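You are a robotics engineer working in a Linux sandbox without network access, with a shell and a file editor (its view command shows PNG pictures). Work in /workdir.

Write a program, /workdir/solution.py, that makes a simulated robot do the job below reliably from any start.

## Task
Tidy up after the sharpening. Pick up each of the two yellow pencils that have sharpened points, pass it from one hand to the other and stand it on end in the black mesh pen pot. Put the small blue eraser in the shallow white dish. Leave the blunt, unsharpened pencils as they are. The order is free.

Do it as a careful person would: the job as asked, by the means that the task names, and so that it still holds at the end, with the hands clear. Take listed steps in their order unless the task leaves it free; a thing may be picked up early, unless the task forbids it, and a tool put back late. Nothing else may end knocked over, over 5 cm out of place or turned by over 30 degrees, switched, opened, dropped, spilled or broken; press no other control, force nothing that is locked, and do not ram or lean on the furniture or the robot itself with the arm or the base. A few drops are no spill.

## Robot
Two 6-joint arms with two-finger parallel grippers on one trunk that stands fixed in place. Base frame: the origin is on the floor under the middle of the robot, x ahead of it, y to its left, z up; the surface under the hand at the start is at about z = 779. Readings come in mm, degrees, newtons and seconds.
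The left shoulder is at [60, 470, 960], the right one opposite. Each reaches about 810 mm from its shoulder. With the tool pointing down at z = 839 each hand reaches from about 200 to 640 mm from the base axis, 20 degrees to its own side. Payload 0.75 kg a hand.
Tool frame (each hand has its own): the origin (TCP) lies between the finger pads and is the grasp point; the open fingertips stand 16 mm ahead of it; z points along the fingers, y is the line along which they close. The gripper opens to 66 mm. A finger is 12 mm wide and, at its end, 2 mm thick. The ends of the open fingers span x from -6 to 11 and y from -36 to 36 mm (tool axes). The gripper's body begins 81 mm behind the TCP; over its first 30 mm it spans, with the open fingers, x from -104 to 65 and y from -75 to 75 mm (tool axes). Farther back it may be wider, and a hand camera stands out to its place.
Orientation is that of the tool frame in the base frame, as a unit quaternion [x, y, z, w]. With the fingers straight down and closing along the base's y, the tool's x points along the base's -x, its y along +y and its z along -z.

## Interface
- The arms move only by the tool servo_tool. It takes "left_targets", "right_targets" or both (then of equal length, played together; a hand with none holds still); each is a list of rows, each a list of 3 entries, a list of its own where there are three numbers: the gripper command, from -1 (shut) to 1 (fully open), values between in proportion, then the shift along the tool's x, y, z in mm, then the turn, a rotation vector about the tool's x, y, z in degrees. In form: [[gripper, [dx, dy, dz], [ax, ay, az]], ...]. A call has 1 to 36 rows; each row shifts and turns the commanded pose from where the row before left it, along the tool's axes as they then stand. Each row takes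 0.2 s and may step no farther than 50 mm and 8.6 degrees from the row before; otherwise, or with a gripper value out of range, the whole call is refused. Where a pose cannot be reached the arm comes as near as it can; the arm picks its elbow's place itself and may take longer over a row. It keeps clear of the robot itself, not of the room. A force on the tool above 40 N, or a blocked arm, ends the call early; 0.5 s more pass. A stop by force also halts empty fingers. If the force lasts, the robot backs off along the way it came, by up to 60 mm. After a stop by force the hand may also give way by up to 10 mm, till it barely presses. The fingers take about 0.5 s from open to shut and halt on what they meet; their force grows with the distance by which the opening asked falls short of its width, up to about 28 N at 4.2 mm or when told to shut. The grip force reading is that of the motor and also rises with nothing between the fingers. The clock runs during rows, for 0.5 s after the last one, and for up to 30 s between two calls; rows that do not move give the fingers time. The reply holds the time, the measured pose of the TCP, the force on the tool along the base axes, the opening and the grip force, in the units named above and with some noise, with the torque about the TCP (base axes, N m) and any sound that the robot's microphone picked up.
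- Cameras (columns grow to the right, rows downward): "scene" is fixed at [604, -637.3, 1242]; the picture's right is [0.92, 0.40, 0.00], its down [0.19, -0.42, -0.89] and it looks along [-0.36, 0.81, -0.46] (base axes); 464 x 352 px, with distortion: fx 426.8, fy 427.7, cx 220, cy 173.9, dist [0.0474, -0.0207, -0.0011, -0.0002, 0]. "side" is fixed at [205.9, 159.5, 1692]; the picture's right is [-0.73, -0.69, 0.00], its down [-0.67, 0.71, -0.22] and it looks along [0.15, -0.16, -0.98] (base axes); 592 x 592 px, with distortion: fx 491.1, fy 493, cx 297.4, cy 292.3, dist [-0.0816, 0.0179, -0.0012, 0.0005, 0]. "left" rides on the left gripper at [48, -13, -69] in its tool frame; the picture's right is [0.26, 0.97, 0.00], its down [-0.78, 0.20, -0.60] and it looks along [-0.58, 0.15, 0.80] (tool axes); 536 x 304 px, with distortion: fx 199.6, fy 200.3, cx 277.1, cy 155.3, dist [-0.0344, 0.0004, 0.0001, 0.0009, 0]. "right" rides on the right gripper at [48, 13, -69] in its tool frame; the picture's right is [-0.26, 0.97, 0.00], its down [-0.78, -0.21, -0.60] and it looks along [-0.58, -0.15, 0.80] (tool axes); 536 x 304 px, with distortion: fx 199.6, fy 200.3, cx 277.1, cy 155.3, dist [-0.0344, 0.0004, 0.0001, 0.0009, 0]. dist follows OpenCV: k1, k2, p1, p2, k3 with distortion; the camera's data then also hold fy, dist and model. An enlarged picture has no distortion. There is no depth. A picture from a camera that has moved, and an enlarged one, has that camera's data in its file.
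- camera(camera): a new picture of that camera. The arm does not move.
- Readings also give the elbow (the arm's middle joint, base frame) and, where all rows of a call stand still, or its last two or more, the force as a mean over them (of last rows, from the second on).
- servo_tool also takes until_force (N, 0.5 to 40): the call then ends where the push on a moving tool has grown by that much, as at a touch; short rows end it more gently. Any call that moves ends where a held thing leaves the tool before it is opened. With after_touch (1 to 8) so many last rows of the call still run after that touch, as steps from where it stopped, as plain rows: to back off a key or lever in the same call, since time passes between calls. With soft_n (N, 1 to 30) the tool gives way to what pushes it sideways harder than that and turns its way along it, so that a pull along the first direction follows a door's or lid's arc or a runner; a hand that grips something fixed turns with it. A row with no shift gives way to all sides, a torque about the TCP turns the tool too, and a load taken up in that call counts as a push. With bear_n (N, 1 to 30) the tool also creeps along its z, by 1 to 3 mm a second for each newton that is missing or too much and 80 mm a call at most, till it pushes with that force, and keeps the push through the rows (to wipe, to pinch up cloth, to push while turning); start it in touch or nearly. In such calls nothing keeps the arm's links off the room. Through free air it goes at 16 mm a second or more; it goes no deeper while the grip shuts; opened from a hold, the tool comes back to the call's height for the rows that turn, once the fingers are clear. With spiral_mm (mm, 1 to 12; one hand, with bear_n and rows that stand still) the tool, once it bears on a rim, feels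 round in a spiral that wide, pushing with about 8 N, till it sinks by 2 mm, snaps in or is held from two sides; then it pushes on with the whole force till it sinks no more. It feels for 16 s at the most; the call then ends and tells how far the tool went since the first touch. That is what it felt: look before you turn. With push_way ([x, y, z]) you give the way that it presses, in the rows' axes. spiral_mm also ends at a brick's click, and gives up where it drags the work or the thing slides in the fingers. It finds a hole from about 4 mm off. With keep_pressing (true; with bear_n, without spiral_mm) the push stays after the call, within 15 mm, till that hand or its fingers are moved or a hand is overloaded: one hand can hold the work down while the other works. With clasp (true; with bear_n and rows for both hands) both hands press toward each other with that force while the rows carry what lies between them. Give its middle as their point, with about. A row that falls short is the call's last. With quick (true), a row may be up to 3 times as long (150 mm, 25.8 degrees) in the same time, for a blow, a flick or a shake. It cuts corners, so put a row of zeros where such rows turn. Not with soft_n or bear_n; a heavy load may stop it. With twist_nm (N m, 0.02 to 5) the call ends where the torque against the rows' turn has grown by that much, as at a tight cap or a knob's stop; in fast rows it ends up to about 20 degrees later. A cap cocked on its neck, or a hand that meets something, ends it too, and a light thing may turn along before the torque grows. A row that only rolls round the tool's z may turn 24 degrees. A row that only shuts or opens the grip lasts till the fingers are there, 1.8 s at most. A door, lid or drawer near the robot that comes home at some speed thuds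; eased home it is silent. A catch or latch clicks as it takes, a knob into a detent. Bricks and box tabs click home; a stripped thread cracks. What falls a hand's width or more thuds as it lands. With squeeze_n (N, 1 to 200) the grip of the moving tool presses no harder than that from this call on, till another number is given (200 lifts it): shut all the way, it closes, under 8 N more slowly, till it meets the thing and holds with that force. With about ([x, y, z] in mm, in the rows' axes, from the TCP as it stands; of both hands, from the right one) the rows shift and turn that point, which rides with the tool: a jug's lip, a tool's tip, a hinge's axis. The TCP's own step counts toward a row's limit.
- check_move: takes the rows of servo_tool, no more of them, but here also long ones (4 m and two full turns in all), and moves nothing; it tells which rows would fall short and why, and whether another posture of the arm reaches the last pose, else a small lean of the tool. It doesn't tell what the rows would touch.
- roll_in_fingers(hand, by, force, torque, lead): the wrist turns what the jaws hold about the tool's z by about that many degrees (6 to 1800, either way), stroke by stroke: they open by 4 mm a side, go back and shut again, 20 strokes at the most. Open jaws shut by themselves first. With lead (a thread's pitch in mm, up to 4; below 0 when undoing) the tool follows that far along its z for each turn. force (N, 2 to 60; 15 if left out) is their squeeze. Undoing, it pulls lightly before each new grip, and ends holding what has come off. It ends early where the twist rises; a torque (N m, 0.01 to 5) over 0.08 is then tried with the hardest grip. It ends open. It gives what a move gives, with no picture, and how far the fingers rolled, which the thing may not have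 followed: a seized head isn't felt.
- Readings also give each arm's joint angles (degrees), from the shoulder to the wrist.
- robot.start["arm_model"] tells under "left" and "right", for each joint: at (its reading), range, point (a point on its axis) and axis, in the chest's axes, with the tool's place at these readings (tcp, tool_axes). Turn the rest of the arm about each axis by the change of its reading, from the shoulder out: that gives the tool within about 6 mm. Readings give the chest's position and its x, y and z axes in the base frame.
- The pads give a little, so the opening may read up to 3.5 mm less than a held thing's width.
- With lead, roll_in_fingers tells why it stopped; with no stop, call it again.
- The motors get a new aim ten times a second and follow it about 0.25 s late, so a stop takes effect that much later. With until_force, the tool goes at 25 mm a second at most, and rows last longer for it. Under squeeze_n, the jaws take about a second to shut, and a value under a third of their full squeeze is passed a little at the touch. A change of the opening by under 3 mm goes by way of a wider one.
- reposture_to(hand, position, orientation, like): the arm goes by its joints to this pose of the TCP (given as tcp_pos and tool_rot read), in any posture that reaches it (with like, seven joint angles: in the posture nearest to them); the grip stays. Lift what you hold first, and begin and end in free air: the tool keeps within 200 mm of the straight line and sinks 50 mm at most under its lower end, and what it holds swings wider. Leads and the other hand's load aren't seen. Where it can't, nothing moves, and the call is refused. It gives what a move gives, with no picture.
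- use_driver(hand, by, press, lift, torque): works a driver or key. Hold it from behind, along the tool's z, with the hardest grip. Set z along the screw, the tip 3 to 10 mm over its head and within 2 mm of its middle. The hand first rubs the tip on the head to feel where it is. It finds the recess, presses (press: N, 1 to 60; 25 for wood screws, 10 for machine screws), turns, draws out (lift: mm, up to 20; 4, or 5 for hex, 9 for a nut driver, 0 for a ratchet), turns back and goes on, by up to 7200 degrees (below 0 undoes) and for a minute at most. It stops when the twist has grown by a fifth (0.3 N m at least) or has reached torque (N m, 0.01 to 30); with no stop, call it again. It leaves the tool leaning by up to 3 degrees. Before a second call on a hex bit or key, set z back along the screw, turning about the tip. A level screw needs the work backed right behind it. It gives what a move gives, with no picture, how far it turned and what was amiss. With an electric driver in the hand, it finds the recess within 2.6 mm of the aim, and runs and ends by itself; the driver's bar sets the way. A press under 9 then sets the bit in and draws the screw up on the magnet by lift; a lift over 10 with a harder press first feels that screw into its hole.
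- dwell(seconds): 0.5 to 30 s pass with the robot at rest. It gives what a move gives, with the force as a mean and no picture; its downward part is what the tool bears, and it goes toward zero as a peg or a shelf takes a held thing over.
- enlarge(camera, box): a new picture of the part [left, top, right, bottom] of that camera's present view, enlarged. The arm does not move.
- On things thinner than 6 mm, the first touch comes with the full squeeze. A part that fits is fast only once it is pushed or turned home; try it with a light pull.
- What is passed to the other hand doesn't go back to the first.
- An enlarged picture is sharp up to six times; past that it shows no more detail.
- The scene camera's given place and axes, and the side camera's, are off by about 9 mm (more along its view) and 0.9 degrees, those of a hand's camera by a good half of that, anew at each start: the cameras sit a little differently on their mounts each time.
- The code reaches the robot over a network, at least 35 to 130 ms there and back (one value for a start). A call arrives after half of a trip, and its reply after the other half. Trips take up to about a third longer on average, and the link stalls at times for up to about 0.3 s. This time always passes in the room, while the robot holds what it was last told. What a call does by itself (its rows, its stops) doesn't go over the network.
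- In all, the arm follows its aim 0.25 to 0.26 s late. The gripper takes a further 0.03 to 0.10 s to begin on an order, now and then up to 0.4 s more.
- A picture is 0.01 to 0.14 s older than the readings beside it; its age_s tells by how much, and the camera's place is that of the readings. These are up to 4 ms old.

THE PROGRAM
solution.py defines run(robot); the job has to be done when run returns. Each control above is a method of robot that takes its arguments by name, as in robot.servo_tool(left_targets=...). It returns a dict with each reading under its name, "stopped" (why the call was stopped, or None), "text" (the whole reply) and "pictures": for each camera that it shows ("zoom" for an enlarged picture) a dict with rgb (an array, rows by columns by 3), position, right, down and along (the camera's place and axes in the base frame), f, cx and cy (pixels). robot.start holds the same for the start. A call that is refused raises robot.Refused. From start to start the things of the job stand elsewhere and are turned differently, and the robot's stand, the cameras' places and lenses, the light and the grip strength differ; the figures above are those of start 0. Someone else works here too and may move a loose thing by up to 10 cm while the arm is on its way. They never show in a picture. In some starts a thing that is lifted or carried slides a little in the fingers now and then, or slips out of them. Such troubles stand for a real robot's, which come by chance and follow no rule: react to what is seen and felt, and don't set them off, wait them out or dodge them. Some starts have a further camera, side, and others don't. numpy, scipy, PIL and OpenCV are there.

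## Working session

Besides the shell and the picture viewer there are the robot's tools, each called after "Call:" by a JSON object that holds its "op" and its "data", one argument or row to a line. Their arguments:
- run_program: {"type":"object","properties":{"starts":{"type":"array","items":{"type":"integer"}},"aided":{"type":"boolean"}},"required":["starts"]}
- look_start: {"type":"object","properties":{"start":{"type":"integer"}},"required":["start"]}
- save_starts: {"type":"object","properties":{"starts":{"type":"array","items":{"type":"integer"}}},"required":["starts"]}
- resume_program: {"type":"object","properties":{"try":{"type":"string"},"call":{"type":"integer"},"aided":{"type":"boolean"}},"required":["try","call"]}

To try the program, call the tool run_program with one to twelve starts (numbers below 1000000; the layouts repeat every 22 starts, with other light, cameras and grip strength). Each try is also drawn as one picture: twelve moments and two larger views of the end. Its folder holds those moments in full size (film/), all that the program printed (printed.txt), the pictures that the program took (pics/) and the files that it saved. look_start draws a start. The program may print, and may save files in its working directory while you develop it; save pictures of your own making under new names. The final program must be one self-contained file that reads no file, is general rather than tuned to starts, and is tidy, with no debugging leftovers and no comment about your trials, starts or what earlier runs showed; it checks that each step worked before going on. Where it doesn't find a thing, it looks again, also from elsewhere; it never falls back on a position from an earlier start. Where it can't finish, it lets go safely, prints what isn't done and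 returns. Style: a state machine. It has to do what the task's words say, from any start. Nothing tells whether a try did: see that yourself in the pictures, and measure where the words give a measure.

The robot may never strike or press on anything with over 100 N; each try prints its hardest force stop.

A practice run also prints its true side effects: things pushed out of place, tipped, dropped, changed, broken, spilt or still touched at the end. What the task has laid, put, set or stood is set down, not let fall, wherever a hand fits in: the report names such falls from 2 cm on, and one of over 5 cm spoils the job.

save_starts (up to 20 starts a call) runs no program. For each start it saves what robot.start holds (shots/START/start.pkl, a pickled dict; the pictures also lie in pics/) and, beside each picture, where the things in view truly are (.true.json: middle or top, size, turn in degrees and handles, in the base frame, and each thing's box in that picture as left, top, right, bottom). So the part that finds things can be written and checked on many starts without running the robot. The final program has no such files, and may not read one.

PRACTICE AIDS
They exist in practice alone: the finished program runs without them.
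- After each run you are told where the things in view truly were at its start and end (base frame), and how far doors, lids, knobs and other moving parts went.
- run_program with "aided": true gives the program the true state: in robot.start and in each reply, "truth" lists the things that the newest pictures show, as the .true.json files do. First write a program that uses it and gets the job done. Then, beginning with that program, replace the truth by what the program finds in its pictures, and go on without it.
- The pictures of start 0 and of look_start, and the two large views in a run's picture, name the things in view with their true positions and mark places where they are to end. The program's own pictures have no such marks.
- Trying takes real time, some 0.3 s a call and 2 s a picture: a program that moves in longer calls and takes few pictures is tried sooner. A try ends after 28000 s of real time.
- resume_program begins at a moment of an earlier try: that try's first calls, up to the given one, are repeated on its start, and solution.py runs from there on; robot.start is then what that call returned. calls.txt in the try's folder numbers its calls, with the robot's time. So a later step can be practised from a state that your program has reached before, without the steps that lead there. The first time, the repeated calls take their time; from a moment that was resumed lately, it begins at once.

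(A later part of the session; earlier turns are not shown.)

```bash
cd /workdir; cat > ov.py <<'E'
import pickle, numpy as np, json, glob, cv2, sys
def truth(s):
    th={}
    out=[]
    for f in glob.glob(f'shots/{s}/pics/*.true.json'):
        for t in json.load(open(f))['things']:
            key=(t['name'],tuple(t.get('centre',t.get('top'))))
            if key not in th:
                th[key]=t
    return list(th.values())
if __name__=='__main__':
  for s in range(40):
    d=pickle.load(open(f'shots/{s}/start.pkl','rb'))
    print('==',s,list(d['pictures']),{c:p['rgb'].shape[:2] for c,p in d['pictures'].items()},d['left_tcp_pos'],d['right_tcp_pos'], d['chest position'])
    for t in sorted(truth(s),key=lambda t:t['name']):
        if any(k in t['name'] for k in ['pencil','pot','eraser']) and 'centre' in t and 'electric' not in t['name']:
            print('   ',t['name'],t['centre'],t['size'],t['yaw'],t['tilt'],t['foot_top_z'])
E
python3 ov.py | head -230
```

```text
== 0 ['scene', 'right', 'left', 'side'] {'scene': (352, 464), 'right': (304, 536), 'left': (304, 536), 'side': (592, 592)} [327.5, 135.2, 995.3] [271.5, -102.4, 1075.7] [0.1, -0.1, 960.1]
    eraser dish [266.0, 133.0, 770.0] [100.0, 75.0, 20.0] 114.0 0 [760.0, 780.0]
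    pen pot [468.0, 184.0, 809.0] [80.0, 80.0, 98.0] 6.0 0 [760.0, 858.0]
    sharpened pencil [460.0, -30.0, 789.0] [190.0, 8.0, 7.0] 180.0 0 [785.0, 792.0]
    sharpened pencil [459.0, -105.0, 789.0] [190.0, 8.0, 7.0] -174.0 180 [785.0, 792.0]
    small block eraser [487.0, -200.0, 789.0] [30.0, 17.0, 9.0] -22.0 0 [785.0, 794.0]
    small block eraser [287.0, 121.0, 768.0] [30.0, 17.0, 9.0] 126.0 0 [764.0, 773.0]
    small block eraser [271.0, 157.0, 768.0] [30.0, 17.0, 9.0] 117.0 0 [764.0, 773.0]
    small block eraser [261.0, 109.0, 768.0] [30.0, 17.0, 9.0] 108.0 0 [764.0, 773.0]
== 1 ['scene', 'right', 'left', 'side'] {'scene': (352, 464), 'right': (304, 536), 'left': (304, 536), 'side': (592, 592)} [323.0, 145.5, 1046.2] [326.4, -137.8, 1007.1] [-0.1, 0.0, 960.0]
    eraser dish [371.0, 191.0, 770.0] [100.0, 75.0, 20.0] -10.0 0 [760.0, 780.0]
    pen pot [641.0, 85.0, 809.0] [80.0, 80.0, 98.0] -130.0 0 [760.0, 858.0]
    sharpened pencil [510.0, -30.0, 789.0] [190.0, 8.0, 7.0] 180.0 0 [785.0, 792.0]
    sharpened pencil [509.0, -105.0, 789.0] [190.0, 8.0, 7.0] -174.0 180 [785.0, 792.0]
    small block eraser [495.0, -246.0, 789.0] [30.0, 17.0, 9.0] 109.0 0 [785.0, 794.0]
    small block eraser [349.0, 180.0, 768.0] [30.0, 17.0, 9.0] 2.0 0 [764.0, 773.0]
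    small block eraser [354.0, 209.0, 768.0] [30.0, 17.0, 9.0] -16.0 0 [764.0, 773.0]
    small block eraser [388.0, 173.0, 768.0] [30.0, 17.0, 9.0] -7.0 0 [764.0, 773.0]
== 2 ['scene', 'right', 'left', 'side'] {'scene': (352, 464), 'right': (304, 536), 'left': (304, 536), 'side': (592, 592)} [367.9, 199.0, 993.3] [311.6, -168.7, 1092.3] [0.1, -0.0, 960.1]
    eraser dish [341.0, 180.0, 770.0] [100.0, 75.0, 20.0] 13.0 0 [760.0, 780.0]
    pen pot [496.0, 141.0, 809.0] [80.0, 80.0, 98.0] 162.0 0 [760.0, 858.0]
    sharpened pencil [510.0, -30.0, 789.0] [190.0, 8.0, 7.0] 180.0 0 [785.0, 792.0]
    sharpened pencil [509.0, -105.0, 789.0] [190.0, 8.0, 7.0] -174.0 180 [785.0, 792.0]
    small block eraser [526.0, -203.0, 789.0] [30.0, 17.0, 9.0] 133.0 0 [785.0, 794.0]
    small block eraser [364.0, 170.0, 768.0] [30.0, 17.0, 9.0] 16.0 0 [764.0, 773.0]
    small block eraser [318.0, 190.0, 768.0] [30.0, 17.0, 9.0] 7.0 0 [764.0, 773.0]
    small block eraser [325.0, 161.0, 768.0] [30.0, 17.0, 9.0] 25.0 0 [764.0, 773.0]
== 3 ['scene', 'right', 'left', 'side'] {'scene': (352, 464), 'right': (304, 536), 'left': (304, 536), 'side': (592, 592)} [280.7, 75.2, 1070.1] [394.1, -219.3, 1008.1] [-0.0, -0.0, 960.1]
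    eraser dish [338.0, 108.0, 770.0] [100.0, 75.0, 20.0] -85.0 0 [760.0, 780.0]
    pen pot [486.0, 143.0, 809.0] [80.0, 80.0, 98.0] 89.0 0 [760.0, 858.0]
    sharpened pencil [460.0, -80.0, 789.0] [190.0, 8.0, 7.0] 180.0 0 [785.0, 792.0]
    sharpened pencil [459.0, -155.0, 789.0] [190.0, 8.0, 7.0] -174.0 180 [785.0, 792.0]
    small block eraser [457.0, -328.0, 789.0] [30.0, 17.0, 9.0] -70.0 0 [785.0, 794.0]
    small block eraser [325.0, 87.0, 768.0] [30.0, 17.0, 9.0] -82.0 0 [764.0, 773.0]
    small block eraser [322.0, 127.0, 768.0] [30.0, 17.0, 9.0] -73.0 0 [764.0, 773.0]
    small block eraser [351.0, 129.0, 768.0] [30.0, 17.0, 9.0] -91.0 0 [764.0, 773.0]
== 4 ['scene', 'right', 'left', 'side'] {'scene': (352, 464), 'right': (304, 536), 'left': (304, 536), 'side': (592, 592)} [345.2, 78.4, 964.8] [423.6, -315.3, 1052.6] [0.1, -0.2, 960.1]
    eraser dish [442.0, 21.0, 770.0] [100.0, 75.0, 20.0] 164.0 0 [760.0, 780.0]
    pen pot [563.0, 63.0, 809.0] [80.0, 80.0, 98.0] 100.0 0 [760.0, 858.0]
    sharpened pencil [510.0, -80.0, 789.0] [190.0, 8.0, 7.0] 180.0 0 [785.0, 792.0]
    sharpened pencil [509.0, -155.0, 789.0] [190.0, 8.0, 7.0] -174.0 180 [785.0, 792.0]
    small block eraser [557.0, -274.0, 789.0] [30.0, 17.0, 9.0] 30.0 0 [785.0, 794.0]
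    small block eraser [427.0, 41.0, 768.0] [30.0, 17.0, 9.0] 167.0 0 [764.0, 773.0]
    small block eraser [465.0, 29.0, 768.0] [30.0, 17.0, 9.0] 176.0 0 [764.0, 773.0]
    small block eraser [457.0, 1.0, 768.0] [30.0, 17.0, 9.0] 158.0 0 [764.0, 773.0]
== 5 ['scene', 'right', 'left', 'side'] {'scene': (352, 464), 'right': (304, 536), 'left': (304, 536), 'side': (592, 592)} [324.0, 142.4, 1010.2] [332.8, -121.9, 1023.9] [0.0, -0.3, 960.1]
    eraser dish [267.0, 171.0, 770.0] [100.0, 75.0, 20.0] 94.0 0 [760.0, 780.0]
    pen pot [598.0, 128.0, 809.0] [80.0, 80.0, 98.0] -74.0 0 [760.0, 858.0]
    sharpened pencil [460.0, -30.0, 789.0] [190.0, 8.0, 7.0] -180.0 0 [785.0, 792.0]
    sharpened pencil [459.0, -105.0, 789.0] [190.0, 8.0, 7.0] -174.0 180 [785.0, 792.0]
    small block eraser [538.0, -208.0, 789.0] [30.0, 17.0, 9.0] 83.0 0 [785.0, 794.0]
    small block eraser [283.0, 152.0, 768.0] [30.0, 17.0, 9.0] 106.0 0 [764.0, 773.0]
    small block eraser [280.0, 192.0, 768.0] [30.0, 17.0, 9.0] 97.0 0 [764.0, 773.0]
    small block eraser [254.0, 150.0, 768.0] [30.0, 17.0, 9.0] 88.0 0 [764.0, 773.0]
== 6 ['scene', 'right', 'left', 'side'] {'scene': (352, 464), 'right': (304, 536), 'left': (304, 536), 'side': (592, 592)} [342.1, 90.4, 999.1] [396.5, -289.9, 1070.3] [-0.1, -0.0, 959.9]
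    eraser dish [320.0, 92.0, 770.0] [100.0, 75.0, 20.0] -95.0 0 [760.0, 780.0]
    pen pot [478.0, 22.0, 809.0] [80.0, 80.0, 98.0] -23.0 0 [760.0, 858.0]
    sharpened pencil [460.0, -80.0, 789.0] [190.0, 8.0, 7.0] 180.0 0 [785.0, 792.0]
    sharpened pencil [459.0, -155.0, 789.0] [190.0, 8.0, 7.0] -174.0 180 [785.0, 792.0]
    small block eraser [461.0, -283.0, 789.0] [30.0, 17.0, 9.0] 15.0 0 [785.0, 794.0]
    small block eraser [336.0, 111.0, 768.0] [30.0, 17.0, 9.0] -101.0 0 [764.0, 773.0]
    small block eraser [307.0, 113.0, 768.0] [30.0, 17.0, 9.0] -83.0 0 [764.0, 773.0]
    small block eraser [304.0, 73.0, 768.0] [30.0, 17.0, 9.0] -92.0 0 [764.0, 773.0]
== 7 ['scene', 'right', 'left', 'side'] {'scene': (352, 464), 'right': (304, 536), 'left': (304, 536), 'side': (592, 592)} [336.2, 112.2, 1043.5] [363.7, -206.9, 1017.3] [0.1, 0.0, 960.0]
    eraser dish [360.0, 108.0, 770.0] [100.0, 75.0, 20.0] -174.0 0 [760.0, 780.0]
    pen pot [519.0, 107.0, 809.0] [80.0, 80.0, 98.0] -144.0 0 [760.0, 858.0]
    sharpened pencil [460.0, -80.0, 789.0] [190.0, 8.0, 7.0] 180.0 0 [785.0, 792.0]
    sharpened pencil [459.0, -155.0, 789.0] [190.0, 8.0, 7.0] -174.0 180 [785.0, 792.0]
    small block eraser [490.0, -291.0, 789.0] [30.0, 17.0, 9.0] -113.0 0 [785.0, 794.0]
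    small block eraser [339.0, 120.0, 768.0] [30.0, 17.0, 9.0] -171.0 0 [764.0, 773.0]
    small block eraser [378.0, 125.0, 768.0] [30.0, 17.0, 9.0] -162.0 0 [764.0, 773.0]
    small block eraser [382.0, 96.0, 768.0] [30.0, 17.0, 9.0] -180.0 0 [764.0, 773.0]
== 8 ['scene', 'right', 'left', 'side'] {'scene': (352, 464), 'right': (304, 536), 'left': (304, 536), 'side': (592, 592)} [327.9, 134.1, 1058.9] [356.2, -220.0, 1059.7] [-0.0, -0.0, 960.1]
    eraser dish [273.0, 108.0, 770.0] [100.0, 75.0, 20.0] 2.0 0 [760.0, 780.0]
    pen pot [464.0, 76.0, 809.0] [80.0, 80.0, 98.0] 41.0 0 [760.0, 858.0]
    sharpened pencil [460.0, -30.0, 789.0] [190.0, 8.0, 7.0] 180.0 0 [785.0, 792.0]
    sharpened pencil [459.0, -105.0, 789.0] [190.0, 8.0, 7.0] -174.0 180 [785.0, 792.0]
    small block eraser [449.0, -205.0, 789.0] [30.0, 17.0, 9.0] 115.0 0 [785.0, 794.0]
    small block eraser [294.0, 94.0, 768.0] [30.0, 17.0, 9.0] 5.0 0 [764.0, 773.0]
    small block eraser [252.0, 122.0, 768.0] [30.0, 17.0, 9.0] -4.0 0 [764.0, 773.0]
    small block eraser [254.0, 93.0, 768.0] [30.0, 17.0, 9.0] 14.0 0 [764.0, 773.0]
== 9 ['scene', 'right', 'left', 'side'] {'scene': (352, 464), 'right': (304, 536), 'left': (304, 536), 'side': (592, 592)} [339.6, 101.1, 1042.0] [363.0, -208.2, 1044.1] [0.1, 0.1, 960.1]
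    eraser dish [256.0, 145.0, 770.0] [100.0, 75.0, 20.0] -158.0 0 [760.0, 780.0]
    pen pot [443.0, 161.0, 809.0] [80.0, 80.0, 98.0] -84.0 0 [760.0, 858.0]
    sharpened pencil [460.0, -30.0, 789.0] [190.0, 8.0, 7.0] 180.0 0 [785.0, 792.0]
    sharpened pencil [459.0, -105.0, 789.0] [190.0, 8.0, 7.0] -174.0 180 [785.0, 792.0]
    small block eraser [498.0, -247.0, 789.0] [30.0, 17.0, 9.0] 35.0 0 [785.0, 794.0]
    small block eraser [280.0, 139.0, 768.0] [30.0, 17.0, 9.0] -164.0 0 [764.0, 773.0]
    small block eraser [269.0, 166.0, 768.0] [30.0, 17.0, 9.0] -146.0 0 [764.0, 773.0]
    small block eraser [232.0, 151.0, 768.0] [30.0, 17.0, 9.0] -155.0 0 [764.0, 773.0]
== 10 ['scene', 'right', 'left', 'side'] {'scene': (352, 464), 'right': (304, 536), 'left': (304, 536), 'side': (592, 592)} [330.0, 129.5, 1057.3] [328.4, -132.1, 1015.6] [-0.1, 0.0, 959.9]
    eraser dish [311.0, 111.0, 770.0] [100.0, 75.0, 20.0] -114.0 0 [760.0, 780.0]
    pen pot [503.0, 120.0, 809.0] [80.0, 80.0, 98.0] 108.0 0 [760.0, 858.0]
    sharpened pencil [510.0, -30.0, 789.0] [190.0, 8.0, 7.0] 180.0 0 [785.0, 792.0]
    sharpened pencil [509.0, -105.0, 789.0] [190.0, 8.0, 7.0] -174.0 180 [785.0, 792.0]
    small block eraser [456.0, -231.0, 789.0] [30.0, 17.0, 9.0] 65.0 0 [785.0, 794.0]
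    small block eraser [332.0, 123.0, 768.0] [30.0, 17.0, 9.0] -120.0 0 [764.0, 773.0]
    small block eraser [306.0, 135.0, 768.0] [30.0, 17.0, 9.0] -102.0 0 [764.0, 773.0]
    small block eraser [290.0, 99.0, 768.0] [30.0, 17.0, 9.0] -111.0 0 [764.0, 773.0]
== 11 ['scene', 'right', 'left', 'side'] {'scene': (352, 464), 'right': (304, 536), 'left': (304, 536), 'side': (592, 592)} [279.6, 76.4, 1074.9] [377.5, -180.3, 1009.2] [0.0, 0.1, 959.9]
    eraser dish [329.0, 115.0, 770.0] [100.0, 75.0, 20.0] -83.0 0 [760.0, 780.0]
    pen pot [495.0, 108.0, 809.0] [80.0, 80.0, 98.0] -148.0 0 [760.0, 858.0]
    sharpened pencil [460.0, -30.0, 789.0] [190.0, 8.0, 7.0] 180.0 0 [785.0, 792.0]
    sharpened pencil [459.0, -105.0, 789.0] [190.0, 8.0, 7.0] -174.0 180 [785.0, 792.0]
    small block eraser [430.0, -292.0, 789.0] [30.0, 17.0, 9.0] 38.0 0 [785.0, 794.0]
    small block eraser [317.0, 93.0, 768.0] [30.0, 17.0, 9.0] -80.0 0 [764.0, 773.0]
    small block eraser [312.0, 133.0, 768.0] [30.0, 17.0, 9.0] -71.0 0 [764.0, 773.0]
    small block eraser [341.0, 137.0, 768.0] [30.0, 17.0, 9.0] -89.0 0 [764.0, 773.0]
    unsharpened pencil [748.0, -155.0, 820.0] [190.0, 8.0, 7.0] -171.0 0 [816.0, 823.0]
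== 12 ['scene', 'right', 'left', 'side'] {'scene': (352, 464), 'right': (304, 536), 'left': (304, 536), 'side': (592, 592)} [337.7, 107.1, 1009.6] [361.5, -209.9, 1015.3] [-0.1, 0.1, 960.0]
    eraser dish [321.0, 152.0, 770.0] [100.0, 75.0, 20.0] 142.0 0 [760.0, 780.0]
    pen pot [485.0, 111.0, 809.0] [80.0, 80.0, 98.0] -152.0 0 [760.0, 858.0]
    sharpened pencil [460.0, -30.0, 789.0] [190.0, 8.0, 7.0] 180.0 0 [785.0, 792.0]
    sharpened pencil [459.0, -105.0, 789.0] [190.0, 8.0, 7.0] -174.0 180 [785.0, 792.0]
    small block eraser [525.0, -200.0, 789.0] [30.0, 17.0, 9.0] -177.0 0 [785.0, 794.0]
    small block eraser [328.0, 128.0, 768.0] [30.0, 17.0, 9.0] 136.0 0 [764.0, 773.0]
    small block eraser [346.0, 151.0, 768.0] [30.0, 17.0, 9.0] 154.0 0 [764.0, 773.0]
    small block eraser [314.0, 176.0, 768.0] [30.0, 17.0, 9.0] 145.0 0 [764.0, 773.0]
== 13 ['scene', 'right', 'left', 'side'] {'scene': (352, 464), 'right': (304, 536), 'left': (304, 536), 'side': (592, 592)} [335.6, 113.2, 988.1] [337.0, -108.2, 991.4] [0.0, 0.1, 959.9]
    eraser dish [363.0, 142.0, 770.0] [100.0, 75.0, 20.0] 45.0 0 [760.0, 780.0]
    pen pot [602.0, 173.0, 809.0] [80.0, 80.0, 98.0] 25.0 0 [760.0, 858.0]
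    sharpened pencil [510.0, -30.0, 789.0] [190.0, 8.0, 7.0] -180.0 0 [785.0, 792.0]
    sharpened pencil [509.0, -105.0, 789.0] [190.0, 8.0, 7.0] -174.0 180 [785.0, 792.0]
    small block eraser [568.0, -191.0, 789.0] [30.0, 17.0, 9.0] 180.0 0 [785.0, 794.0]
    small block eraser [359.0, 118.0, 768.0] [30.0, 17.0, 9.0] 57.0 0 [764.0, 773.0]
    small block eraser [339.0, 138.0, 768.0] [30.0, 17.0, 9.0] 39.0 0 [764.0, 773.0]
    small block eraser [387.0, 146.0, 768.0] [30.0, 17.0, 9.0] 48.0 0 [764.0, 773.0]
== 14 ['scene', 'right', 'left', 'side'] {'scene': (352, 464), 'right': (304, 536), 'left': (304, 536), 'side': (592, 592)} [346.3, 75.3, 1024.9] [261.7, -125.2, 1071.3] [0.1, -0.0, 960.0]
    eraser dish [341.0, 63.0, 770.0] [100.0, 75.0, 20.0] -102.0 0 [760.0, 780.0]
    pen pot [592.0, 72.0, 809.0] [80.0, 80.0, 98.0] 56.0 0 [760.0, 858.0]
    sharpened pencil [460.0, -80.0, 789.0] [190.0, 8.0, 7.0] 180.0 0 [785.0, 792.0]
    sharpened pencil [459.0, -155.0, 789.0] [190.0, 8.0, 7.0] -174.0 180 [785.0, 792.0]
    small block eraser [549.0, -211.0, 789.0] [30.0, 17.0, 9.0] -32.0 0 [785.0, 794.0]
    small block eraser [359.0, 80.0, 768.0] [30.0, 17.0, 9.0] -108.0 0 [764.0, 773.0]
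    small block eraser [331.0, 85.0, 768.0] [30.0, 17.0, 9.0] -90.0 0 [764.0, 773.0]
    small block eraser [323.0, 46.0, 768.0] [30.0, 17.0, 9.0] -99.0 0 [764.0, 773.0]
== 15 ['scene', 'right', 'left', 'side'] {'scene': (352, 464), 'right': (304, 536), 'left': (304, 536), 'side': (592, 592)} [341.9, 93.9, 1029.4] [375.3, -183.6, 992.3] [-0.1, -0.2, 960.0]
    eraser dish [377.0, 159.0, 770.0] [100.0, 75.0, 20.0] -10.0 0 [760.0, 780.0]
    pen pot [512.0, 98.0, 809.0] [80.0, 80.0, 98.0] -107.0 0 [760.0, 858.0]
    sharpened pencil [510.0, -30.0, 789.0] [190.0, 8.0, 7.0] 180.0 0 [785.0, 792.0]
    sharpened pencil [509.0, -105.0, 789.0] [190.0, 8.0, 7.0] -174.0 180 [785.0, 792.0]
    small block eraser [563.0, -258.0, 789.0] [30.0, 17.0, 9.0] -63.0 0 [785.0, 794.0]
    small block eraser [355.0, 148.0, 768.0] [30.0, 17.0, 9.0] 2.0 0 [764.0, 773.0]
    small block eraser [394.0, 141.0, 768.0] [30.0, 17.0, 9.0] -7.0 0 [764.0, 773.0]
    small block eraser [360.0, 177.0, 768.0] [30.0, 17.0, 9.0] -16.0 0 [764.0, 773.0]
== 16 ['scene', 'right', 'left', 'side'] {'scene': (352, 464), 'right': (304, 536), 'left': (304, 536), 'side': (592, 592)} [386.5, 159.5, 964.9] [422.8, -245.5, 992.5] [0.2, -0.0, 960.1]
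    eraser dish [379.0, 123.0, 770.0] [100.0, 75.0, 20.0] -15.0 0 [760.0, 780.0]
    pen pot [533.0, 70.0, 809.0] [80.0, 80.0, 98.0] 1.0 0 [760.0, 858.0]
    sharpened pencil [460.0, -30.0, 789.0] [190.0, 8.0, 7.0] 180.0 0 [785.0, 792.0]
    sharpened pencil [459.0, -105.0, 789.0] [190.0, 8.0, 7.0] -174.0 180 [785.0, 792.0]
    small block eraser [403.0, -290.0, 789.0] [30.0, 17.0, 9.0] 52.0 0 [785.0, 794.0]
    small block eraser [364.0, 142.0, 768.0] [30.0, 17.0, 9.0] -21.0 0 [764.0, 773.0]
    small block eraser [356.0, 114.0, 768.0] [30.0, 17.0, 9.0] -3.0 0 [764.0, 773.0]
    small block eraser [395.0, 104.0, 768.0] [30.0, 17.0, 9.0] -12.0 0 [764.0, 773.0]
== 17 ['scene', 'right', 'left', 'side'] {'scene': (352, 464), 'right': (304, 536), 'left': (304, 536), 'side': (592, 592)} [316.2, 161.0, 1057.8] [324.9, -141.1, 1011.9] [0.2, -0.2, 959.9]
    eraser dish [449.0, 161.0, 770.0] [100.0, 75.0, 20.0] -19.0 0 [760.0, 780.0]
    pen pot [587.0, 180.0, 809.0] [80.0, 80.0, 98.0] -177.0 0 [760.0, 858.0]
    sharpened pencil [510.0, -30.0, 789.0] [190.0, 8.0, 7.0] 180.0 0 [785.0, 792.0]
    sharpened pencil [509.0, -105.0, 789.0] [190.0, 8.0, 7.0] -174.0 180 [785.0, 792.0]
    small block eraser [541.0, -196.0, 789.0] [30.0, 17.0, 9.0] -20.0 0 [785.0, 794.0]
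    small block eraser [425.0, 154.0, 768.0] [30.0, 17.0, 9.0] -7.0 0 [764.0, 773.0]
    small block eraser [435.0, 181.0, 768.0] [30.0, 17.0, 9.0] -25.0 0 [764.0, 773.0]
    small block eraser [463.0, 141.0, 768.0] [30.0, 17.0, 9.0] -16.0 0 [764.0, 773.0]
== 18 ['scene', 'right', 'left', 'side'] {'scene': (352, 464), 'right': (304, 536), 'left': (304, 536), 'side': (592, 592)} [269.9, 106.3, 1081.2] [319.0, -154.3, 1056.8] [-0.1, -0.1, 960.0]
    eraser dish [365.0, 122.0, 770.0] [100.0, 75.0, 20.0] 0.0 0 [760.0, 780.0]
    pen pot [511.0, 65.0, 809.0] [80.0, 80.0, 98.0] -83.0 0 [760.0, 858.0]
    sharpened pencil [460.0, -30.0, 789.0] [190.0, 8.0, 7.0] 180.0 0 [785.0, 792.0]
    sharpened pencil [459.0, -105.0, 789.0] [190.0, 8.0, 7.0] -174.0 180 [785.0, 792.0]
    small block eraser [424.0, -160.0, 789.0] [30.0, 17.0, 9.0] -165.0 0 [785.0, 794.0]
    small block eraser [345.0, 108.0, 768.0] [30.0, 17.0, 9.0] 12.0 0 [764.0, 773.0]
    small block eraser [345.0, 137.0, 768.0] [30.0, 17.0, 9.0] -6.0 0 [764.0, 773.0]
    small block eraser [385.0, 107.0, 768.0] [30.0, 17.0, 9.0] 3.0 0 [764.0, 773.0]
== 19 ['scene', 'right', 'left', 'side'] {'scene': (352, 464), 'right': (304, 536), 'left': (304, 536), 'side': (592, 592)} [281.9, 68.3, 1082.9] [327.2, -135.0, 995.4] [0.1, 0.0, 960.1]
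    eraser dish [266.0, 145.0, 770.0] [100.0, 75.0, 20.0] 151.0 0 [760.0, 780.0]
    pen pot [504.0, 111.0, 809.0] [80.0, 80.0, 98.0] 34.0 0 [760.0, 858.0]
    sharpened pencil [460.0, -30.0, 789.0] [190.0, 8.0, 7.0] 180.0 0 [785.0, 792.0]
    sharpened pencil [459.0, -105.0, 789.0] [190.0, 8.0, 7.0] -174.0 180 [785.0, 792.0]
    small block eraser [466.0, -273.0, 789.0] [30.0, 17.0, 9.0] 94.0 0 [785.0, 794.0]
    small block eraser [276.0, 123.0, 768.0] [30.0, 17.0, 9.0] 145.0 0 [764.0, 773.0]
    small block eraser [291.0, 148.0, 768.0] [30.0, 17.0, 9.0] 163.0 0 [764.0, 773.0]
    small block eraser [256.0, 167.0, 768.0] [30.0, 17.0, 9.0] 154.0 0 [764.0, 773.0]
    unsharpened pencil [742.0, -93.0, 820.0] [190.0, 8.0, 7.0] -171.0 0 [816.0, 823.0]
== 20 ['scene', 'right', 'left', 'side'] {'scene': (352, 464), 'right': (304, 536), 'left': (304, 536), 'side': (592, 592)} [372.5, 191.3, 989.4] [313.1, -166.4, 1093.9] [0.1, 0.0, 960.1]
    eraser dish [291.0, 161.0, 770.0] [100.0, 75.0, 20.0] 99.0 0 [760.0, 780.0]
    pen pot [465.0, 166.0, 809.0] [80.0, 80.0, 98.0] -49.0 0 [760.0, 858.0]
    sharpened pencil [460.0, -30.0, 789.0] [190.0, 8.0, 7.0] 180.0 0 [785.0, 792.0]
    sharpened pencil [459.0, -105.0, 789.0] [190.0, 8.0, 7.0] -174.0 180 [785.0, 792.0]
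    small block eraser [401.0, -162.0, 789.0] [30.0, 17.0, 9.0] -170.0 0 [785.0, 794.0]
    small block eraser [302.0, 183.0, 768.0] [30.0, 17.0, 9.0] 102.0 0 [764.0, 773.0]
    small block eraser [309.0, 144.0, 768.0] [30.0, 17.0, 9.0] 111.0 0 [764.0, 773.0]
    small block eraser [280.0, 139.0, 768.0] [30.0, 17.0, 9.0] 93.0 0 [764.0, 773.0]
== 21 ['scene', 'right', 'left', 'side'] {'scene': (352, 464), 'right': (304, 536), 'left': (304, 536), 'side': (592, 592)} [374.0, 188.3, 1003.6] [323.3, -144.5, 1034.7] [-0.2, 0.0, 960.0]
    eraser dish [363.0, 157.0, 770.0] [100.0, 75.0, 20.0] -56.0 0 [760.0, 780.0]
    pen pot [553.0, 174.0, 809.0] [80.0, 80.0, 98.0] 113.0 0 [760.0, 858.0]
    sharpened pencil [510.0, -30.0, 789.0] [190.0, 8.0, 7.0] 180.0 0 [785.0, 792.0]
    sharpened pencil [509.0, -105.0, 789.0] [190.0, 8.0, 7.0] -174.0 180 [785.0, 792.0]
    small block eraser [500.0, -248.0, 789.0] [30.0, 17.0, 9.0] 136.0 0 [785.0, 794.0]
    small block eraser [364.0, 182.0, 768.0] [30.0, 17.0, 9.0] -62.0 0 [764.0, 773.0]
    small block eraser [340.0, 165.0, 768.0] [30.0, 17.0, 9.0] -44.0 0 [764.0, 773.0]
    small block eraser [362.0, 132.0, 768.0] [30.0, 17.0, 9.0] -53.0 0 [764.0, 773.0]
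== 22 ['scene', 'right', 'left', 'side'] {'scene': (352, 464), 'right': (304, 536), 'left': (304, 536), 'side': (592, 592)} [274.1, 95.7, 1061.8] [261.4, -125.8, 1088.1] [-0.0, -0.1, 959.9]
    eraser dish [266.0, 133.0, 770.0] [100.0, 75.0, 20.0] 114.0 0 [760.0, 780.0]
    pen pot [468.0, 184.0, 809.0] [80.0, 80.0, 98.0] 6.0 0 [760.0, 858.0]
    sharpened pencil [460.0, -30.0, 789.0] [190.0, 8.0, 7.0] 180.0 0 [785.0, 792.0]
    sharpened pencil [459.0, -105.0, 789.0] [190.0, 8.0, 7.0] -174.0 180 [785.0, 792.0]
    small block eraser [487.0, -200.0, 789.0] [30.0, 17.0, 9.0] -22.0 0 [785.0, 794.0]
    small block eraser [261.0, 109.0, 768.0] [30.0, 17.0, 9.0] 108.0 0 [764.0, 773.0]
    small block eraser [287.0, 121.0, 768.0] [30.0, 17.0, 9.0] 126.0 0 [764.0, 773.0]
    small block eraser [271.0, 157.0, 768.0] [30.0, 17.0, 9.0] 117.0 0 [764.0, 773.0]
== 23 ['scene', 'right', 'left', 'side'] {'scene': (352, 464), 'right': (304, 536), 'left': (304, 536), 'side': (592, 592)} [265.4, 117.9, 1078.6] [332.9, -120.5, 989.7] [-0.1, 0.0, 960.2]
    eraser dish [371.0, 191.0, 770.0] [100.0, 75.0, 20.0] -10.0 0 [760.0, 780.0]
    pen pot [641.0, 85.0, 809.0] [80.0, 80.0, 98.0] -130.0 0 [760.0, 858.0]
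    sharpened pencil [510.0, -30.0, 789.0] [190.0, 8.0, 7.0] 180.0 0 [785.0, 792.0]
    sharpened pencil [509.0, -105.0, 789.0] [190.0, 8.0, 7.0] -174.0 180 [785.0, 792.0]
    small block eraser [495.0, -246.0, 789.0] [30.0, 17.0, 9.0] 109.0 0 [785.0, 794.0]
    small block eraser [349.0, 180.0, 768.0] [30.0, 17.0, 9.0] 2.0 0 [764.0, 773.0]
    small block eraser [354.0, 209.0, 768.0] [30.0, 17.0, 9.0] -16.0 0 [764.0, 773.0]
    small block eraser [388.0, 173.0, 768.0] [30.0, 17.0, 9.0] -7.0 0 [764.0, 773.0]
== 24 ['scene', 'right', 'left', 'side'] {'scene': (352, 464), 'right': (304, 536), 'left': (304, 536), 'side': (592, 592)} [334.7, 116.3, 1010.5] [271.2, -103.6, 1064.0] [-0.0, -0.1, 960.1]
    eraser dish [341.0, 180.0, 770.0] [100.0, 75.0, 20.0] 13.0 0 [760.0, 780.0]
    pen pot [496.0, 141.0, 809.0] [80.0, 80.0, 98.0] 162.0 0 [760.0, 858.0]
    sharpened pencil [510.0, -30.0, 789.0] [190.0, 8.0, 7.0] 180.0 0 [785.0, 792.0]
    sharpened pencil [509.0, -105.0, 789.0] [190.0, 8.0, 7.0] -174.0 180 [785.0, 792.0]
    small block eraser [526.0, -203.0, 789.0] [30.0, 17.0, 9.0] 133.0 0 [785.0, 794.0]
    small block eraser [325.0, 161.0, 768.0] [30.0, 17.0, 9.0] 25.0 0 [764.0, 773.0]
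    small block eraser [364.0, 170.0, 768.0] [30.0, 17.0, 9.0] 16.0 0 [764.0, 773.0]
    small block eraser [318.0, 190.0, 768.0] [30.0, 17.0, 9.0] 7.0 0 [764.0, 773.0]
== 25 ['scene', 'right', 'left', 'side'] {'scene': (352, 464), 'right': (304, 536), 'left': (304, 536), 'side': (592, 592)} [285.6, 51.4, 1039.3] [318.8, -154.0, 1047.5] [0.1, 0.0, 960.0]
    eraser dish [338.0, 108.0, 770.0] [100.0, 75.0, 20.0] -85.0 0 [760.0, 780.0]
    pen pot [486.0, 143.0, 809.0] [80.0, 80.0, 98.0] 89.0 0 [760.0, 858.0]Traceback (most recent call last):
  File "/workdir/ov.py", line 17, in <module>
    print('   ',t['name'],t['centre'],t['size'],t['yaw'],t['tilt'],t['foot_top_z'])
    ~~~~~^^^^^^^^^^^^^^^^^^^^^^^^^^^^^^^^^^^^^^^^^^^^^^^^^^^^^^^^^^^^^^^^^^^^^^^^^^
BrokenPipeError: [Errno 32] Broken pipe
```

```bash
cd /workdir; mkdir -p v; cat > mont.py <<'E'
import pickle, numpy as np, cv2, sys
def mont(ims,cols,scale=1):
    h=max(i.shape[0] for i in ims); w=max(i.shape[1] for i in ims)
    rows=(len(ims)+cols-1)//cols
    M=np.zeros((rows*h,cols*w,3),np.uint8)
    for k,i in enumerate(ims):
        M[(k//cols)*h:(k//cols)*h+i.shape[0],(k%cols)*w:(k%cols)*w+i.shape[1]]=i
    if scale!=1: M=cv2.resize(M,None,fx=scale,fy=scale,interpolation=cv2.INTER_AREA if scale<1 else cv2.INTER_CUBIC)
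    return M
if __name__=='__main__':
    for cam,cols,n in (('scene',4,12),('side',3,6),('right',3,12),('left',3,12)):
        ims=[]
        for s in range(n):
            d=pickle.load(open(f'shots/{s}/start.pkl','rb'))
            ims.append(d['pictures'][cam]['rgb'][...,::-1])
        cv2.imwrite(f'v/m_{cam}.png',mont(ims,cols))
    for s in range(40):
        d=pickle.load(open(f'shots/{s}/start.pkl','rb'))
        print(s,[ (c,np.round(p['position']).tolist(),p['f']) for c,p in d['pictures'].items() if c in('scene','side')], d['pictures']['left']['f'], d['pictures']['right']['f'])
E
python3 mont.py
```

```text
0 [('scene', [604.0, -637.0, 1242.0], 426.8), ('side', [206.0, 160.0, 1692.0], 491.1)] 199.6 199.6
1 [('scene', [455.0, -765.0, 1236.0], 474.0), ('side', [482.0, 166.0, 1724.0], 483.0)] 199.6 199.6
2 [('scene', [1000.0, -356.0, 1146.0], 457.9), ('side', [630.0, -79.0, 1652.0], 544.3)] 199.6 199.6
3 [('scene', [684.0, 570.0, 1179.0], 439.8), ('side', [383.0, -227.0, 1706.0], 541.4)] 199.6 199.6
4 [('scene', [436.0, 568.0, 1216.0], 450.3), ('side', [462.0, -123.0, 1668.0], 570.3)] 199.6 199.6
5 [('scene', [613.0, -731.0, 1146.0], 492.8), ('side', [353.0, 55.0, 1748.0], 479.5)] 199.6 199.6
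6 [('scene', [983.0, -436.0, 1116.0], 492.8), ('side', [393.0, -427.0, 2010.0], 724.5)] 199.6 199.6
7 [('scene', [1047.0, -287.0, 1157.0], 492.8), ('side', [547.0, -145.0, 1679.0], 534.1)] 199.6 199.6
8 [('scene', [926.0, 346.0, 1152.0], 490.8), ('side', [358.0, -49.0, 1707.0], 581.5)] 199.6 199.6
9 [('scene', [751.0, 582.0, 1125.0], 463.5), ('side', [248.0, 122.0, 2073.0], 724.5)] 199.6 199.6
10 [('scene', [300.0, -759.0, 1228.0], 492.8), ('side', [629.0, -145.0, 1649.0], 537.2)] 199.6 199.6
11 [('scene', [990.0, -420.0, 1103.0], 492.8), ('side', [408.0, -135.0, 1706.0], 536.4)] 199.6 199.6
12 [('scene', [892.0, -446.0, 1204.0], 443.0), ('side', [128.0, -4.0, 1692.0], 594.6)] 199.6 199.6
13 [('scene', [676.0, -677.0, 1162.0], 492.8), ('side', [518.0, 69.0, 1700.0], 475.9)] 199.6 199.6
14 [('scene', [1053.0, 252.0, 1080.0], 445.2), ('side', [488.0, -34.0, 1696.0], 571.0)] 199.6 199.6
15 [('scene', [771.0, -678.0, 1145.0], 443.5), ('side', [545.0, -196.0, 1687.0], 510.1)] 199.6 199.6
16 [('scene', [985.0, -419.0, 1172.0], 492.8), ('side', [140.0, 27.0, 1670.0], 553.7)] 199.6 199.6
17 [('scene', [1043.0, -351.0, 1108.0], 492.8), ('side', [502.0, 270.0, 1628.0], 658.2)] 199.6 199.6
18 [('scene', [574.0, -668.0, 1117.0], 492.8), ('side', [355.0, 151.0, 1646.0], 724.5)] 199.6 199.6
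19 [('scene', [112.0, -812.0, 1060.0], 492.8), ('side', [493.0, 8.0, 1706.0], 523.4)] 199.6 199.6
20 [('scene', [1006.0, -74.0, 1206.0], 448.7), ('side', [386.0, 124.0, 1689.0], 580.3)] 199.6 199.6
21 [('scene', [716.0, -671.0, 1146.0], 450.0), ('side', [337.0, -104.0, 1702.0], 494.3)] 199.6 199.6
22 [('scene', [995.0, -64.0, 1244.0], 445.5), ('side', [540.0, 90.0, 2030.0], 724.5)] 199.6 199.6
23 [('scene', [1103.0, 262.0, 1233.0], 459.9), ('side', [547.0, -108.0, 1729.0], 625.6)] 199.6 199.6
24 [('scene', [701.0, -611.0, 1246.0], 436.7), ('side', [675.0, 89.0, 2009.0], 724.5)] 199.6 199.6
25 [('scene', [1049.0, -112.0, 1232.0], 473.2), ('side', [458.0, 20.0, 2059.0], 631.2)] 199.6 199.6
26 [('scene', [519.0, 616.0, 1099.0], 469.3), ('side', [377.0, 71.0, 1655.0], 636.1)] 199.6 199.6
27 [('scene', [103.0, 762.0, 1111.0], 492.8), ('side', [583.0, -98.0, 1702.0], 515.2)] 199.6 199.6
28 [('scene', [1373.0, 254.0, 1182.0], 492.8), ('side', [550.0, -127.0, 1689.0], 603.6)] 199.6 199.6
29 [('scene', [784.0, -670.0, 1155.0], 479.9), ('side', [735.0, -264.0, 1972.0], 724.5)] 199.6 199.6
30 [('scene', [897.0, -486.0, 1100.0], 492.8), ('side', [481.0, 121.0, 2033.0], 724.5)] 199.6 199.6
31 [('scene', [703.0, -632.0, 1246.0], 407.8), ('side', [306.0, -162.0, 1722.0], 543.5)] 199.6 199.6
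32 [('scene', [1007.0, -336.0, 1187.0], 451.8), ('side', [532.0, -207.0, 1670.0], 561.6)] 199.6 199.6
33 [('scene', [872.0, -593.0, 1082.0], 492.8), ('side', [548.0, -185.0, 1670.0], 547.4)] 199.6 199.6
34 [('scene', [823.0, -576.0, 1050.0], 485.9), ('side', [452.0, -23.0, 1703.0], 666.7)] 199.6 199.6
35 [('scene', [708.0, 661.0, 1189.0], 450.8), ('side', [559.0, 134.0, 1684.0], 490.3)] 199.6 199.6
36 [('scene', [865.0, 477.0, 1171.0], 481.0), ('side', [138.0, -50.0, 1674.0], 568.5)] 199.6 199.6
37 [('scene', [883.0, -615.0, 1066.0], 485.0), ('side', [445.0, 3.0, 1720.0], 460.4)] 199.6 199.6
38 [('scene', [1045.0, 109.0, 1198.0], 477.5), ('side', [415.0, -270.0, 2033.0], 724.5)] 199.6 199.6
39 [('scene', [758.0, 631.0, 1137.0], 444.9), ('side', [317.0, 177.0, 2016.0], 724.5)] 199.6 199.6
```

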